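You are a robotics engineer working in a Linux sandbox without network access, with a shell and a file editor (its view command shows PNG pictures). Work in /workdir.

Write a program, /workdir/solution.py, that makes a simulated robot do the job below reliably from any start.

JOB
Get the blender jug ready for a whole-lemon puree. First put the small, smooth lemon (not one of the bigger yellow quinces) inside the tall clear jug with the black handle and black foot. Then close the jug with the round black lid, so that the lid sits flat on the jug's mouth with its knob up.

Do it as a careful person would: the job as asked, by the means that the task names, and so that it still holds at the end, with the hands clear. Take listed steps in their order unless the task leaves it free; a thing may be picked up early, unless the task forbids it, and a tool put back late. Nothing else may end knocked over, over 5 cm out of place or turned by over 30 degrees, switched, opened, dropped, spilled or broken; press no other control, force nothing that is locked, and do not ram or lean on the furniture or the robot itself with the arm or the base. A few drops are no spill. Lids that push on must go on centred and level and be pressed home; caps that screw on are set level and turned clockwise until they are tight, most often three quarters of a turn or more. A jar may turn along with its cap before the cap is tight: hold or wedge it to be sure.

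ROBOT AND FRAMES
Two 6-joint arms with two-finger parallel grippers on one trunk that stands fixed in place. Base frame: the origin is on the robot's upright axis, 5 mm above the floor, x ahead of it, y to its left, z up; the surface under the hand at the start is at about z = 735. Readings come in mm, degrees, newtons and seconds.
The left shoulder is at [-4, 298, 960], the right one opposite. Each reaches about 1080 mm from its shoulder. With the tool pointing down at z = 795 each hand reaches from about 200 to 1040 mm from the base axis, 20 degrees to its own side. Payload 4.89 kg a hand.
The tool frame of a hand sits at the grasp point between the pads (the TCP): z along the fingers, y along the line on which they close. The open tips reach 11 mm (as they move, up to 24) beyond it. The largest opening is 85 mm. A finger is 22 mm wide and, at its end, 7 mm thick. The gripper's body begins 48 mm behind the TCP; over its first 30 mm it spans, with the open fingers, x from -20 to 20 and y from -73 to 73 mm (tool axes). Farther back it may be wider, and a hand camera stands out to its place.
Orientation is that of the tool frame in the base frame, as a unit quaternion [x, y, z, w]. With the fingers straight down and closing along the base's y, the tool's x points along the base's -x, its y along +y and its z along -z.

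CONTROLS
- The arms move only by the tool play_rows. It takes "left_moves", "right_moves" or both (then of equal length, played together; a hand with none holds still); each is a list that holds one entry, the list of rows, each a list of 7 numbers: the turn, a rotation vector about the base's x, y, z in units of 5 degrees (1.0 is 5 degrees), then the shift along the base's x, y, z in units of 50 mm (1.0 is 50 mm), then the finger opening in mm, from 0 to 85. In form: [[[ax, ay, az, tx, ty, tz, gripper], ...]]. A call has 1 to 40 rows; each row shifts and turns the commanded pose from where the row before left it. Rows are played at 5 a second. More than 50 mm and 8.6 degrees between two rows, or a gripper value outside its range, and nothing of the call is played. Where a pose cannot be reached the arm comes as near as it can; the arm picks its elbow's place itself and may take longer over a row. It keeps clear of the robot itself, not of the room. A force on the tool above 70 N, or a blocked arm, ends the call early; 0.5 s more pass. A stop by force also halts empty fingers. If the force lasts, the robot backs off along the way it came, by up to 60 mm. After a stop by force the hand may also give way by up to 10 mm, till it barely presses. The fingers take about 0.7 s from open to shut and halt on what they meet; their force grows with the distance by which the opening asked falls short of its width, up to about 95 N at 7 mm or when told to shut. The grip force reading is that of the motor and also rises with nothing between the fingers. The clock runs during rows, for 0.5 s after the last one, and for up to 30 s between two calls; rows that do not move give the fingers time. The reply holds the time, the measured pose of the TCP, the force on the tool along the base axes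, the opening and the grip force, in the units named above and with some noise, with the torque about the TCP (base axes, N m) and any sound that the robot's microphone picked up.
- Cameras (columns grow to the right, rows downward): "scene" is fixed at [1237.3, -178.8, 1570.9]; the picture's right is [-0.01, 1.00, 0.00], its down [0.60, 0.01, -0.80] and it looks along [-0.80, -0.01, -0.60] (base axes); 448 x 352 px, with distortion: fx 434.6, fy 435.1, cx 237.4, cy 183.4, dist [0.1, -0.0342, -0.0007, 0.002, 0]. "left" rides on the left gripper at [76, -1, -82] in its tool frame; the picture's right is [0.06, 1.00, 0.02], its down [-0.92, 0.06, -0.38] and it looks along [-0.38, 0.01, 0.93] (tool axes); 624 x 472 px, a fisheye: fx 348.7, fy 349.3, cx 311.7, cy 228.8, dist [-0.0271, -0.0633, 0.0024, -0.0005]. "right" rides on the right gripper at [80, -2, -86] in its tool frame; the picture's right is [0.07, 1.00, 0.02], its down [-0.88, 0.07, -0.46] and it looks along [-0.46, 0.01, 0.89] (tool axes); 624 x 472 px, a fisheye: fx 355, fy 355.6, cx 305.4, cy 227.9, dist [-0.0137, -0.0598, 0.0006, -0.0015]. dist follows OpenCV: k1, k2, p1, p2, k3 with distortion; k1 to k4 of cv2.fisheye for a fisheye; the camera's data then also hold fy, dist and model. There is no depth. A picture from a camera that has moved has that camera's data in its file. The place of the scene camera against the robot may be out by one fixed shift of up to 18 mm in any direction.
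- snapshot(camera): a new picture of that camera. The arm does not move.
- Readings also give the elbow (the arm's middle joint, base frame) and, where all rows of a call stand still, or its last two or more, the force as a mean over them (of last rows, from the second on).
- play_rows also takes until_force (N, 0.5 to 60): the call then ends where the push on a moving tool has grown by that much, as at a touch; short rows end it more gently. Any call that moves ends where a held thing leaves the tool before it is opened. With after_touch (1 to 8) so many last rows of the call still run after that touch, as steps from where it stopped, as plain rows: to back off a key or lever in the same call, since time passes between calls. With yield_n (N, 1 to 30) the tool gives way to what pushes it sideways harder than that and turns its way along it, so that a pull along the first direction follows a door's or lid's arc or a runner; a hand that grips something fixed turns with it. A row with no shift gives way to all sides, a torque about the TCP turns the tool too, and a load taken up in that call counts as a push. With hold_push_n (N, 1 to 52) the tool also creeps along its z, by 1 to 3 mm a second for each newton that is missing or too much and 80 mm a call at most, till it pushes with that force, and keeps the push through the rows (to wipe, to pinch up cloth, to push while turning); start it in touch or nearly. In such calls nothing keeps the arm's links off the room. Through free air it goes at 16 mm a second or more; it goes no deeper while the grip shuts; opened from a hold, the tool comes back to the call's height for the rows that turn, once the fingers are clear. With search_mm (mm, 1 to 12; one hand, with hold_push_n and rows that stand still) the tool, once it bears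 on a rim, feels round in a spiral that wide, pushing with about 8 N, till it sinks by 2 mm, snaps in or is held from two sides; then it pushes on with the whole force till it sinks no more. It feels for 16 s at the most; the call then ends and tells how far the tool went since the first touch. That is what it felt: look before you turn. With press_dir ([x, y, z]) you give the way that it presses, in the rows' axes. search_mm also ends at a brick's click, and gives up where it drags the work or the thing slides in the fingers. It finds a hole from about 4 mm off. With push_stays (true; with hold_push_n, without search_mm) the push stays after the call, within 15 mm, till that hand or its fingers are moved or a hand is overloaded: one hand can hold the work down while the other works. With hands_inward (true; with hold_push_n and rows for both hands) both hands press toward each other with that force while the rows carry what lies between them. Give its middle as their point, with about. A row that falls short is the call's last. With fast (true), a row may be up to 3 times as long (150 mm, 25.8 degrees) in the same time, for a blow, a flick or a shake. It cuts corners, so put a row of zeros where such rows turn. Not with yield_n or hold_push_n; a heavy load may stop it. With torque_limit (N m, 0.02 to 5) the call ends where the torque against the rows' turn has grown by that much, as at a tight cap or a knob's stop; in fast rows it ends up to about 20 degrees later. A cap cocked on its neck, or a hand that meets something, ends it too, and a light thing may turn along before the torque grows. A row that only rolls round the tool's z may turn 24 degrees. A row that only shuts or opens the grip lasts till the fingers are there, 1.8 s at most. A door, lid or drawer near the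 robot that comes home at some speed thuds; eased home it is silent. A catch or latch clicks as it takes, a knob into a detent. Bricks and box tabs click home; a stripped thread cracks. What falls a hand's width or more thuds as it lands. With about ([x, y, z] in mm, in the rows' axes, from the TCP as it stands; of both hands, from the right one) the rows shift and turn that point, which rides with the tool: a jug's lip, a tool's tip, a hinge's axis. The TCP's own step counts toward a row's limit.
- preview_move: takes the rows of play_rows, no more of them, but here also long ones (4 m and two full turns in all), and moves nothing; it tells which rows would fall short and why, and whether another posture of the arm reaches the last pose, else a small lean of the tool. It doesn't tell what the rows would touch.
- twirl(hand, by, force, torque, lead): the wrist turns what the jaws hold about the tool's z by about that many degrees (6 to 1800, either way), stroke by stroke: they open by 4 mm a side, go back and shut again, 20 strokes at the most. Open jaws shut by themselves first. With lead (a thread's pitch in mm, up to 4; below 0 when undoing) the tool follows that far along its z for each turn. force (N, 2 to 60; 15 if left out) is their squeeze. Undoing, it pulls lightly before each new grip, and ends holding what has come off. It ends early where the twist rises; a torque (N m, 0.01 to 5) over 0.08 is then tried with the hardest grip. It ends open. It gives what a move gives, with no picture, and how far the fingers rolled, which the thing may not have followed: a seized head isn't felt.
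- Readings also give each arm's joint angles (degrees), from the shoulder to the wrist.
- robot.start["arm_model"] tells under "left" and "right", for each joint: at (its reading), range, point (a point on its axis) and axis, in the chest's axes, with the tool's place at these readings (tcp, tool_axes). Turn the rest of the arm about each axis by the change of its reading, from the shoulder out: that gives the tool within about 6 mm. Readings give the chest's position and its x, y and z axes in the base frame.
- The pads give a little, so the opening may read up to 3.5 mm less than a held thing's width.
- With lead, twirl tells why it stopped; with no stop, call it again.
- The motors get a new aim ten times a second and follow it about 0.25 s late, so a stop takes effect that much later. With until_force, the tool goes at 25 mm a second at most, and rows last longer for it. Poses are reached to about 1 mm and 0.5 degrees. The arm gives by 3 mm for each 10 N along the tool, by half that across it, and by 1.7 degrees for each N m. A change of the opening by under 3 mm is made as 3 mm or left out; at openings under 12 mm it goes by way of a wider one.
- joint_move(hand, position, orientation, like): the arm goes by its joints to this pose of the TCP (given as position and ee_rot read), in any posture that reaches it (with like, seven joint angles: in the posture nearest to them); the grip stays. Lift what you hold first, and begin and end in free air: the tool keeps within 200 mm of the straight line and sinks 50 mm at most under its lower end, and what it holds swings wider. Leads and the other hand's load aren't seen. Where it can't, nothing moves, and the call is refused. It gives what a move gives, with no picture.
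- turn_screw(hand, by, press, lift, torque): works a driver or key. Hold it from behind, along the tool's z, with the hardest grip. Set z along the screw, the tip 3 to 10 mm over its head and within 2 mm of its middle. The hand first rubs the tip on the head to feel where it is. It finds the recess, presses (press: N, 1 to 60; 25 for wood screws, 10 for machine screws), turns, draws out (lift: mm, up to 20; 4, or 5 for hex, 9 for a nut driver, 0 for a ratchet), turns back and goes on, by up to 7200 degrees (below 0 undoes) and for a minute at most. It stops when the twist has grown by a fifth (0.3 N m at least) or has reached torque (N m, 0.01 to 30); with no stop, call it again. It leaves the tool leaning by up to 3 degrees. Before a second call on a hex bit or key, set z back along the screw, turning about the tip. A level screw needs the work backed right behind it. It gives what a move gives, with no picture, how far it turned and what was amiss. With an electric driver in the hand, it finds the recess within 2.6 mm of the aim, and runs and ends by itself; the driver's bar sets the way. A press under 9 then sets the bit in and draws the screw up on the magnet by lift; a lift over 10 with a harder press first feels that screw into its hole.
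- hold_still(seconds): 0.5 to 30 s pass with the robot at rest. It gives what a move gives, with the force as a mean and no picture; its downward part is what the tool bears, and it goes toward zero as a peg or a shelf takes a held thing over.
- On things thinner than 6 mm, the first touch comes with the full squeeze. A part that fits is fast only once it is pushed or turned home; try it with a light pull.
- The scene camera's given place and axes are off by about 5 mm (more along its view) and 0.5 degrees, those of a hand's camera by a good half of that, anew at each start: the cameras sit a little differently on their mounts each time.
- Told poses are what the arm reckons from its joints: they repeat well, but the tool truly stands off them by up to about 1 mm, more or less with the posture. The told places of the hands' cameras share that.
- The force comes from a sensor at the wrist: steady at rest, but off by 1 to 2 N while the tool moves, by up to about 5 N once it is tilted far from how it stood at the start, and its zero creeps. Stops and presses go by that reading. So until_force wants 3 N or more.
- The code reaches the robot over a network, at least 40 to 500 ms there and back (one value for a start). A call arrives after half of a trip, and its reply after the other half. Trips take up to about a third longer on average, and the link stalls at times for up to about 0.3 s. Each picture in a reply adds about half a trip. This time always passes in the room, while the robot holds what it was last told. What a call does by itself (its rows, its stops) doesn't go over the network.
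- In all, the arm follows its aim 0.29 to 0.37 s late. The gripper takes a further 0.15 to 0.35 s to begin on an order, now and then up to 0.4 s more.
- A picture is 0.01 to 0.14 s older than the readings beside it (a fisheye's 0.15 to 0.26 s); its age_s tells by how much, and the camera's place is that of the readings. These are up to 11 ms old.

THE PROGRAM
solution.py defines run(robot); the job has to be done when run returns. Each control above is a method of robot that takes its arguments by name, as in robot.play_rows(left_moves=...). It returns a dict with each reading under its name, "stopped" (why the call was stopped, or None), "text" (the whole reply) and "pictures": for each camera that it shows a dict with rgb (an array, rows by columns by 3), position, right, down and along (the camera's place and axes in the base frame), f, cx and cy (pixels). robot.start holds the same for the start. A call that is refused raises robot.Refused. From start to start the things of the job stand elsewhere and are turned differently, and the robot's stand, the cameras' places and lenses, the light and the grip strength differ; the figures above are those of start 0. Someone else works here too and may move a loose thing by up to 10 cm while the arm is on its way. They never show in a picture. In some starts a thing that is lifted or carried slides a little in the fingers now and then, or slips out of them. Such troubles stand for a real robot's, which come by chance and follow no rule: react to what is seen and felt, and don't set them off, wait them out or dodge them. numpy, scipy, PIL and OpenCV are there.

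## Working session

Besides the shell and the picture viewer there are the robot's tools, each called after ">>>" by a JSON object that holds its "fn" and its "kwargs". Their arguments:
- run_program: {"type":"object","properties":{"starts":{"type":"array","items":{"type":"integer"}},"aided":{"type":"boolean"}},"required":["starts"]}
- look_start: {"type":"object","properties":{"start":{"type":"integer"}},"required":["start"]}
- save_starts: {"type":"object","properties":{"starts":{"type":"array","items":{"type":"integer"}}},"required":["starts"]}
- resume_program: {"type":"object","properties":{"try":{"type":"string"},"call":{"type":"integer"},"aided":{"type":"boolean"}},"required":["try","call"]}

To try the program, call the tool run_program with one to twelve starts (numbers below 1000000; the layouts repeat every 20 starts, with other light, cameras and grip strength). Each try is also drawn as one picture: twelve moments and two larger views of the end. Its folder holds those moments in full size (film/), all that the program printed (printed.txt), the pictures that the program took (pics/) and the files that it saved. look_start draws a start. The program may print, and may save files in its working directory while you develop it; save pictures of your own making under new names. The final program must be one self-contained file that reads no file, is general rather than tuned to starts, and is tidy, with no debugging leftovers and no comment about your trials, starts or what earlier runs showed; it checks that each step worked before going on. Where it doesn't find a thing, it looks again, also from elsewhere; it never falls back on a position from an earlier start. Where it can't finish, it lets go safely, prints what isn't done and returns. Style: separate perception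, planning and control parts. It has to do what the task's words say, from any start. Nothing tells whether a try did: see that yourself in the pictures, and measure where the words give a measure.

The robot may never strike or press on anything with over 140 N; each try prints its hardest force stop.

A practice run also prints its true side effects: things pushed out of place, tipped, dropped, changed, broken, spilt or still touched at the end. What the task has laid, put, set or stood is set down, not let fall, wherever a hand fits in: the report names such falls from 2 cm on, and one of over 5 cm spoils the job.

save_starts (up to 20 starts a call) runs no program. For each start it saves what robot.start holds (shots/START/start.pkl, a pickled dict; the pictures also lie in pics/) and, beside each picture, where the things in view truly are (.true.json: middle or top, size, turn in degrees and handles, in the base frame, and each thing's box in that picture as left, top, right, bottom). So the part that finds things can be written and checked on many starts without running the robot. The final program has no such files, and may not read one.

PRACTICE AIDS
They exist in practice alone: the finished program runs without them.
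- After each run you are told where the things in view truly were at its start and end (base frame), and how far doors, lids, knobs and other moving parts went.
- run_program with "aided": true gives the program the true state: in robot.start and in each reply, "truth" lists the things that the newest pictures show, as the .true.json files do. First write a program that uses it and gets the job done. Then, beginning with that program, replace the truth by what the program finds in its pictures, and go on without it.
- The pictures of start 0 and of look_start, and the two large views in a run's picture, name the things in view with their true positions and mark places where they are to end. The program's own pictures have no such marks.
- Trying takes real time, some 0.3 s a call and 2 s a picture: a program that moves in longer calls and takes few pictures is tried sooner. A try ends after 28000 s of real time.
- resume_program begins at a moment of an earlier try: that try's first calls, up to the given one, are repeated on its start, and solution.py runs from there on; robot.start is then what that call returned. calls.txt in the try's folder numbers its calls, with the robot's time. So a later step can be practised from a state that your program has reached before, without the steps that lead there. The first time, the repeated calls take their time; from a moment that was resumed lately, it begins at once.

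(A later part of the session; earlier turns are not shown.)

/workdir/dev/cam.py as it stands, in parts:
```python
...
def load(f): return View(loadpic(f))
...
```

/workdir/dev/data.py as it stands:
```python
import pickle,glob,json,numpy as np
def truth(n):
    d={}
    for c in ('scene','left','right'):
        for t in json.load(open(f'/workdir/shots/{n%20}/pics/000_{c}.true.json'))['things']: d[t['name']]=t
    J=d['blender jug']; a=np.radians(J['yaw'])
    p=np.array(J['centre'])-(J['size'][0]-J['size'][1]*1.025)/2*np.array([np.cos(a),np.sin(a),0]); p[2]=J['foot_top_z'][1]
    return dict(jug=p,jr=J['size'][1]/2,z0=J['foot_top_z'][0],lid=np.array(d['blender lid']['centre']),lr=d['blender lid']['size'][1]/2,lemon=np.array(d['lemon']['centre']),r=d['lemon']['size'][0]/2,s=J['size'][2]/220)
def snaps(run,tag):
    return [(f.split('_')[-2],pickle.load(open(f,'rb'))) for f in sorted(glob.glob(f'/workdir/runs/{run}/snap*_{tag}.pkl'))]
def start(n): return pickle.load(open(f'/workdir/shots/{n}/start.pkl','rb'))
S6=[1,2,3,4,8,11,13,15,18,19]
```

```bash
cd /workdir && cat dev/e4.py | head -150; echo -----; cat dev/e5.py | head -80; cat dev/mont.py dev/crop.py; python3 -c "
import pickle
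s=pickle.load(open('shots/1/start.pkl','rb'))
for k,v in s.items():
    if k not in ('pictures',): print(k, str(v)[:900])
print({k:(v if k!='rgb' else v.shape) for k,v in s['pictures']['left'].items()})
"; nproc
```

```text
def show(c, *names):
    for n in names:
        t = c.truth.get(n)
        if t: print('   #', n, t['centre'], t['yaw'], t['tilt'], t['foot_top_z'])
def run(robot):
    c = Ctl(robot); K = {h: Chain(robot.start, h) for h in ('left', 'right')}
    L = lambda: np.array(c.truth['lemon']['centre']); LID = lambda: np.array(c.truth['blender lid']['centre'])
    def jugaxis():
        J = c.truth['blender jug']; a = np.radians(J['yaw'])
        p = np.array(J['centre']) - (J['size'][0] - J['size'][1]*1.025) / 2 * np.array([np.cos(a), np.sin(a), 0]); p[2] = J['foot_top_z'][1]
        return p
    z0, z1 = c.truth['blender jug']['foot_top_z']; lt = c.truth['blender lid']['foot_top_z'][1]
    H = max(c.pos('left')[2], c.pos('right')[2])
    for x, y in ((340, 200), (620, 260)):
        c.move('left', [x, y, H], down()); c.move('right', [x, -y, H], down(), settle=1); c.snap('left', 'survey'); c.snap('right', 'survey')
    def look(h, T, yaw, offs, tag):
        R = K[h].lean(T(), yaw, offs)
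        for o in offs:
            p = T() + R.apply(o)
            if o is offs[0]: c.move(h, [p[0], p[1], max(p[2], min(c.pos(h)[2], z0 + 330))], R)
            c.move(h, p, R, settle=1); c.snap(h, tag)
        return R
    far = K['right'].solve(jugaxis() + [0, 0, 130], down()) is None
    jh = 'left' if far else 'right'
    if not far: c.move('left', [420, 470, H], down())
    look(jh, jugaxis, 0, [(20, -70, -140), (20, 70, -140), (0, 0, -110)], 'jug')
    if far: c.move('left', [420, 470, H], down())
    look('right', L, 0, [(60, 60, -300), (60, -50, -260)], 'lemfar')
    R = look('right', L, -48, [(0, 60, -170), (0, -60, -170), (0, 0, -85)], 'lem')
    D = c.truth['lemon']['size'][0]; show(c, 'lemon', 'leafy quince')
    R = K['right'].lean(L(), -48, [(0, 0, -85), (0, 0, -8)])
    c.move('right', L() + R.apply([0, 0, -70]), R, grip=min(85, D + 16))
    c.move('right', L() + R.apply([0, 0, -8]), R, until_force=6); c.snap('right', 'around')
    c.move('right', grip=D - 11, settle=1); c.snap('right', 'held'); show(c, 'lemon', 'leafy quince')
    c.move('right', c.pos('right') + 50 * np.array([-0.31, 0.85, 0.42]), step=8, settle=1); c.snap('right', 'held'); show(c, 'lemon', 'leafy quince')
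    c.move('right', [*(c.pos('right')[:2] - [80 * far, 0]), z1 + 120], settle=3); c.snap('right', 'held'); show(c, 'lemon', 'leafy quince')
    if far:
        print(' ' * 2500); return
    c.move('right', jugaxis() + [0, 0, 120], down(0), settle=1); c.snap('right', 'heldjug'); show(c, 'lemon')
    c.move('right', jugaxis() + [0, 0, 60], down(0), settle=1); c.snap('right', 'heldjug'); jug = jugaxis()
    c.move('right', jug - [0, 0, 10], down(0), settle=1)
    c.move('right', jug - [0, 0, 140], down(0), until_force=3); c.snap('right', 'in'); show(c, 'lemon', 'blender jug')
    print('   # depth', round(z1 - c.pos('right')[2], 1), 'width', c.truth['blender jug']['size'][1], c.last['right_opening'], 'moved', np.round(jugaxis() - jug, 1))
    c.move('right', c.pos('right') + [0, 0, 10], settle=1)
    c.move('right', grip=D + 4, settle=3)
    c.move('right', jug + [0, 0, 110], down(0), settle=1); c.snap('right', 'filled'); show(c, 'lemon', 'blender jug'); print('   # moved', np.round(jugaxis() - jug, 1))
    c.move('right', [jug[0], jug[1] - 300, z0 + 400], down(0), grip=85)
    look('left', jugaxis, 0, [(20, -70, -140), (20, 70, -140), (0, 0, -70)], 'filled')
    c.move('left', c.pos('left') + [0, 0, 70])
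    look('left', LID, 0, [(20, -50, -300), (20, 70, -260), (0, 0, -120)], 'lid')
    lid = LID()
    c.move('left', [lid[0], lid[1], lt + 25], down(), grip=72, settle=1); c.snap('left', 'lidnear')
    c.move('left', [lid[0], lid[1], lt - 20], down(), until_force=4)
    print('   # touch', c.pos('left')[2] - lt)
    c.move('left', c.pos('left') + [0, 0, 7], settle=1)
    c.move('left', grip=0, settle=1)
    h = c.pos('left')[2] - z0
    c.move('left', [lid[0], lid[1], z1 + h + 90], settle=2); c.snap('left', 'heldlid'); show(c, 'blender lid')
    jug = jugaxis(); off = [0, 2, 4, 6][int(H * 10) % 4]; a = H * 7; print('   # offset', off); jug[:2] += off * np.array([np.cos(a), np.sin(a)])
    c.move('left', [jug[0], jug[1], z1 + h + 90], settle=1)
    c.move('left', [jug[0], jug[1], z1 + h + 10], settle=1); c.snap('left', 'heldlid'); c.snap('right', 'heldlid')
    c.move('left', [jug[0], jug[1], z1 + h - 40], until_force=5); c.snap('left', 'on'); show(c, 'blender lid', 'blender jug'); print('   # sunk', round(z1 + h - c.pos('left')[2], 1), c.last['left_torque'])
    c.move('left', settle=8, hold_push_n=15); print('   # sunk', round(z1 + h - c.pos('left')[2], 1), c.last['left_torque'])
    c.move('left', grip=72, settle=1)
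    c.move('left', c.pos('left') + [0, 0, 90], settle=1); c.snap('right', 'end'); c.snap('left', 'end'); show(c, 'blender lid', 'blender jug')
    print('   # end', np.round(LID() - jugaxis(), 1), c.truth['blender lid']['tilt'])
    print(' ' * 2500)
-----

def run(robot):
    c = Ctl(robot); K = Chain(robot.start, 'right')
    def st(): return np.array([[*c.truth[n]['centre'], c.truth[n]['yaw'], c.truth[n]['tilt']] for n in ('lemon', 'leafy quince')])
    L = lambda: np.array(c.truth['lemon']['centre']); D = c.truth['lemon']['size'][0]
    c.move('right', L() + [-30, 0, 300], down()); c.move('right', L() + [-30, 0, 130], down()); c.snap('right')
    for az, lean, flip in [(132, 25, 0), (132, 35, 1), (132, 25, 1), (120, 30, 1), (145, 30, 1), (108, 30, 1), (158, 30, 1), (132, 15, 1)]:
        u = np.array([np.cos(np.radians(az)), np.sin(np.radians(az)), 0])
        R = Rot.from_rotvec(np.cross([0, 0, 1], u) * np.radians(lean)) * down(az - 180 * (1 - flip))
        if flip and (R * c.rot('right').inv()).magnitude() > 2: c.move('right', L() + [-30, 0, 150], down(40))
        K.zero0 = K.zero
        s0 = st(); l = L()
        c.move('right', l + R.apply([0, 0, -110]), R, grip=min(85, D + 14), settle=1); c.snap('right', 'pre')
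        c.move('right', l + R.apply([0, 0, -8]), R, step=15, settle=1); c.snap('right', 'around'); s1 = st(); q = c.last['right_joint angles']
        c.move('right', grip=D - 11, settle=1); c.snap('right', 'held'); s2 = st()
        c.move('right', c.pos('right') + R.apply([0, 0, -40]), step=8, settle=1); c.snap('right', 'held'); s3 = st()
        c.move('right', l + R.apply([0, 0, -8]), R, step=8, settle=1)
        c.move('right', grip=min(85, D + 14), settle=1)
        c.move('right', l + R.apply([0, 0, -110]), R, step=20, settle=1); c.snap('right', 'pre')
        f = lambda a: ' '.join('%d' % x for x in a)
        print('#', az, lean, flip, 'q6', q[-1], 'L', f((s1 - s0)[0]), '|', f((s2 - s0)[0]), '  Q', f((s1 - s0)[1]), '|', f((s2 - s0)[1]), '|', f((s3 - s0)[1]), '|', f((st() - s0)[1]))
    print(' ' * 2500)
import sys,cv2,numpy as np
out,cols=sys.argv[1],int(sys.argv[2]); fs=sys.argv[3:]
ims=[cv2.resize(cv2.imread(f),(624,472)) for f in fs]
for im,f in zip(ims,fs): cv2.putText(im,f[-40:],(3,465),0,.45,(0,255,255),1)
while len(ims)%cols: ims.append(np.zeros_like(ims[0]))
cv2.imwrite(out,np.vstack([np.hstack(ims[i:i+cols]) for i in range(0,len(ims),cols)]),[1,92])
import sys,cv2,numpy as np
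out,cols,size=sys.argv[1],int(sys.argv[2]),int(sys.argv[3]); ims=[]
for a in sys.argv[4:]:
    f,x,y,r=a.split(','); x,y,r=int(x),int(y),int(r)
    im=cv2.copyMakeBorder(cv2.imread(f),r,r,r,r,0)[y:y+2*r,x:x+2*r]
    ims.append(cv2.resize(im,(size,size),interpolation=cv2.INTER_CUBIC))
while len(ims)%cols: ims.append(np.zeros_like(ims[0]))
cv2.imwrite(out,np.vstack([np.hstack(ims[i:i+cols]) for i in range(0,len(ims),cols)]),[1,92])
stopped None
text t: 0.0
left_position: [469.3, 306.0, 1230.1]
left_ee_rot: [0.0, 1.0, 0.0, -0.001]
left_contact_force: [0.0, 0.0, 0.0]
left_torque: [0.0, 0.0, 0.0]
left_opening: 85.2
left_finger_force: 0.0
left_joint angles: [-2.8, -10.4, 0.0, 86.5, 76.0, 90.0, -2.8]
left_elbow: [-17.0, 409.1, 1378.0]
right_position: [363.8, -135.9, 1259.9]
right_ee_rot: [-0.001, 1.0, 0.0, -0.001]
right_contact_force: [0.0, 0.0, 0.0]
right_torque: [0.0, 0.0, 0.0]
right_opening: 85.2
right_finger_force: 0.0
right_joint angles: [24.3, -10.6, 0.0, 82.1, 71.5, 89.9, 24.2]
right_elbow: [-13.9, -445.9, 1378.2]
chest position: [0.0, -0.1, 959.9]
chest axes: [[1.0, 0.0, 0.0], [0.0, 1.0, 0.0], [0.0, 0.0, 1.0]]
t 0.0
left_position [469.3, 306.0, 1230.1]
left_ee_rot [0.0, 1.0, 0.0, -0.001]
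left_contact_force [0.0, 0.0, 0.0]
left_torque [0.0, 0.0, 0.0]
left_opening 85.2
left_finger_force 0.0
left_joint angles [-2.8, -10.4, 0.0, 86.5, 76.0, 90.0, -2.8]
left_elbow [-17.0, 409.1, 1378.0]
right_position [363.8, -135.9, 1259.9]
right_ee_rot [-0.001, 1.0, 0.0, -0.001]
right_contact_force [0.0, 0.0, 0.0]
right_torque [0.0, 0.0, 0.0]
right_opening 85.2
right_finger_force 0.0
right_joint angles [24.3, -10.6, 0.0, 82.1, 71.5, 89.9, 24.2]
right_elbow [-13.9, -445.9, 1378.2]
chest position [0.0, -0.1, 959.9]
chest axes [[1.0, 0.0, 0.0], [0.0, 1.0, 0.0], [0.0, 0.0, 1.0]]
arm_model {'left': {'at': [-2.82, -10.44, 0.0, 86.52, 76.01, 90.0, -2.81], 'range': [[-170.0, 170.0], [-95.0, 112.0], [0.0, 0.0], [2.0, 164.0], [-66.0, 273.0], [-170.0, 170.0], [-175.0, 175.0]], 'point': [[60.0, 420.0, 0.0], [66.8, 282.2, 0.0], [66.8, 282.2, 0.0], [-16.5, 409.2, 418.0], [363.5, 427.9, 512.2], [369.8, 301.1, 512.2], [469.5, 306.0, 412.1]], 'axis': [[0.0, 0.0, -1.0], [-0.0492, 0.9988, 0.0], [0.0, 0.0, 0.0], [-0.0492, 0.9988, 0.0], [0.0492, -0.9988, 0.0], [0.9988, 0.0492, -0.0013], [0.0013, 0.0, 1.0]], 'slides': [False, False, False, False, False, False, False], 'tcp': [469.3, 306.0, 270.0], 'tool_axes': [[-1.0, -0.0002, 0.0013], [-0.0002, 1.0, 0.0], [-0.0013, 0.0, -1.0]]}, 'right': {'at': [24.26, -10.56, 0.0, 82.09, 71.48, 89.94, 24.17], 'range': [[-170.0, 170.0], [-95.0, 112.0], [0.0, 0.0], [2.0, 164.0], [-66.0, 273.0], [-170.0, 170.0], [-175.0, 175.0]], 'point': [[60.0, -420.0, 0.
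{'position': array([ 390.2,  311. , 1312.1]), 'right': array([0.0361, 0.9975, 0.0611]), 'down': array([ 0.8963, -0.0593,  0.4395]), 'along': array([ 0.442 ,  0.0388, -0.8962]), 'f': 358.0, 'cx': 315.4, 'cy': 242.3, 'fy': 358.6, 'dist': array([-0.01  , -0.0599,  0.0017, -0.0014]), 'model': 'fisheye', 'age_s': 0.215, 'rgb': (472, 624, 3)}
2
```

```bash
cd /workdir && python3 dev/mont.py v/a.jpg 5 $(for i in $(seq 0 19); do echo shots/$i/pics/000_scene.png; done) && ls runs/006_start4 runs/006_start4/pics | head -80
```

```text
runs/006_start4:
calls.txt
film
film.png
pics
printed.txt
snap_00_left_survey.pkl
snap_01_right_survey.pkl
snap_02_left_survey.pkl
snap_03_right_survey.pkl
snap_04_right_jug.pkl
snap_05_right_jug.pkl
snap_06_right_jug.pkl
snap_07_right_lemfar.pkl
snap_08_right_lemfar.pkl
snap_09_right_lem.pkl
snap_10_right_lem.pkl
snap_11_right_lem.pkl
snap_12_right_around.pkl
snap_13_right_held.pkl
snap_14_right_held.pkl
snap_15_right_held.pkl
snap_16_right_heldjug.pkl
snap_17_right_heldjug.pkl
snap_18_right_in.pkl
snap_19_right_filled.pkl
snap_20_left_filled.pkl
snap_21_left_filled.pkl
snap_22_left_filled.pkl
snap_23_left_lid.pkl
snap_24_left_lid.pkl
snap_25_left_lid.pkl
snap_26_left_lidnear.pkl
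snap_27_left_heldlid.pkl
snap_28_left_heldlid.pkl
snap_29_right_heldlid.pkl
snap_30_left_on.pkl
snap_31_right_end.pkl
snap_32_left_end.pkl
solution.py

runs/006_start4/pics:
000_left.json
000_left.png
000_right.json
000_right.png
000_scene.json
000_scene.png
003_left.json
003_left.png
004_right.json
004_right.png
008_left.json
008_left.png
009_right.json
009_right.png
014_right.json
014_right.png
017_right.json
017_right.png
019_right.json
019_right.png
023_right.json
023_right.png
025_right.json
025_right.png
029_right.json
029_right.png
031_right.json
031_right.png
034_right.json
034_right.png
038_right.json
038_right.png
040_right.json
040_right.png
043_right.json
043_right.png
045_right.json
045_right.png
```

View /workdir/v/a.jpg

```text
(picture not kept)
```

```bash
cd /workdir && python3 dev/mont.py v/b.jpg 5 $(ls runs/006_start4/pics/*.png | sed -n '4,38p' | awk 'NR==3||NR==4||NR==7||NR==10||NR==12||NR==13||NR==15||NR==17||NR==18||NR==20||NR==21||NR==24||NR==26||NR==27||NR==28||NR==29||NR==30||NR==31||NR==32||NR==33')
```

```text
(no output)
```

View /workdir/v/b.jpg

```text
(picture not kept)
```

```bash
cd /workdir && df -h . | tail -1 && cat > /tmp/q.py <<'E'
import sys; sys.path.insert(0,'dev')
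from data import *
for n in range(20):
    T=truth(n); d={}
    for m in (n,n+20):
      for c in ('scene','left','right'):
        for t in json.load(open(f'shots/{m}/pics/000_{c}.true.json'))['things']: d[t['name']]=t
    out=[]
    for key,hmin in (('lemon',120),('lid',120),('jug',200)):
        L=[(np.linalg.norm(np.array(t['centre'][:2])-T[key][:2])-min(t['size'][:2])/2,t['foot_top_z'][1]-T['z0'],k) for k,t in d.items() if 'foot_top_z' in t and 'centre' in t and t['foot_top_z'][1]-T['z0']>hmin and not(key=='jug' and k=='blender jug')]
        L.sort(); out.append(key+':'+','.join('%s %d/%d'%(k[:10],a,b) for a,b,k in L[:2 if key!='jug' else 1]))
    print(n,np.round(T['jug'][:2]).astype(int),np.round(T['lemon'][:2]).astype(int),' | '.join(out))
E
python3 /tmp/q.py
```

```text
/dev/vda        252G  2.2G   79G   3% /
0 [469  23] [ 665 -492] lemon:blender ju 454/220,olive oil  580/288 | lid:blender ju 164/220,jar lid 177/126 | jug:olive oil  213/288
1 [930 204] [ 983 -331] lemon:mixing bea 280/179,jar lid 458/123 | lid:blender ju 182/215,jar lid 230/123 | jug:
2 [554   7] [ 723 -491] lemon:blender ju 464/219 | lid:blender ju 263/219 | jug:
3 [480  98] [ 681 -338] lemon:blender ju 395/192,measuring  617/145 | lid:blender ju 134/192,measuring  161/145 | jug:
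4 [486 111] [ 790 -366] lemon:blender ju 477/219 | lid:blender ju 207/219 | jug:
5 [541  40] [ 781 -448] lemon:blender ju 448/217,measuring  684/148 | lid:blender ju 147/217,jam jar 160/123 | jug:
6 [508  82] [ 684 -425] lemon:blender ju 484/211,screw cap 536/147 | lid:blender ju 185/211,screw cap 294/147 | jug:
7 [440  55] [ 680 -399] lemon:blender ju 434/199,olive oil  454/267 | lid:blender ju 170/199,measuring  233/139 | jug:olive oil  208/267
8 [544 190] [ 795 -258] lemon:blender ju 433/194,measuring  621/151 | lid:blender ju 128/194,measuring  156/151 | jug:
9 [454  51] [ 755 -425] lemon:blender ju 489/211 | lid:blender ju 184/211 | jug:
10 [598  32] [ 745 -431] lemon:blender ju 421/192,measuring  615/142 | lid:stock bott 133/139,blender ju 142/192 | jug:
11 [465  65] [ 691 -438] lemon:stock bott 406/124,screw cap 418/126 | lid:blender ju 119/198,measuring  196/142 | jug:lid 607/268
12 [625  12] [ 699 -419] lemon:mixing bea 255/162,blender ju 366/194 | lid:blender ju 186/194,mixing bea 599/162 | jug:
13 [485 172] [ 796 -267] lemon:mixing bea 248/159,screw cap 410/147 | lid:blender ju 121/190,jam jar 178/121 | jug:
14 [353  29] [ 702 -344] lemon:mixing bea 252/160,blender ju 464/192 | lid:blender ju 162/192,measuring  234/154 | jug:
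15 [530  45] [ 762 -461] lemon:blender ju 473/211 | lid:blender ju 146/211 | jug:
16 [546  54] [ 782 -417] lemon:blender ju 433/210 | lid:blender ju 152/210 | jug:
17 [653  68] [ 741 -408] lemon:blender ju 425/195 | lid:blender ju 152/195 | jug:
18 [541  57] [ 759 -480] lemon:blender ju 516/217 | lid:blender ju 136/217 | jug:
19 [450 119] [ 718 -277] lemon:blender ju 394/190,measuring  597/127 | lid:blender ju 156/190,measuring  241/127 | jug:olive oil  589/261
```

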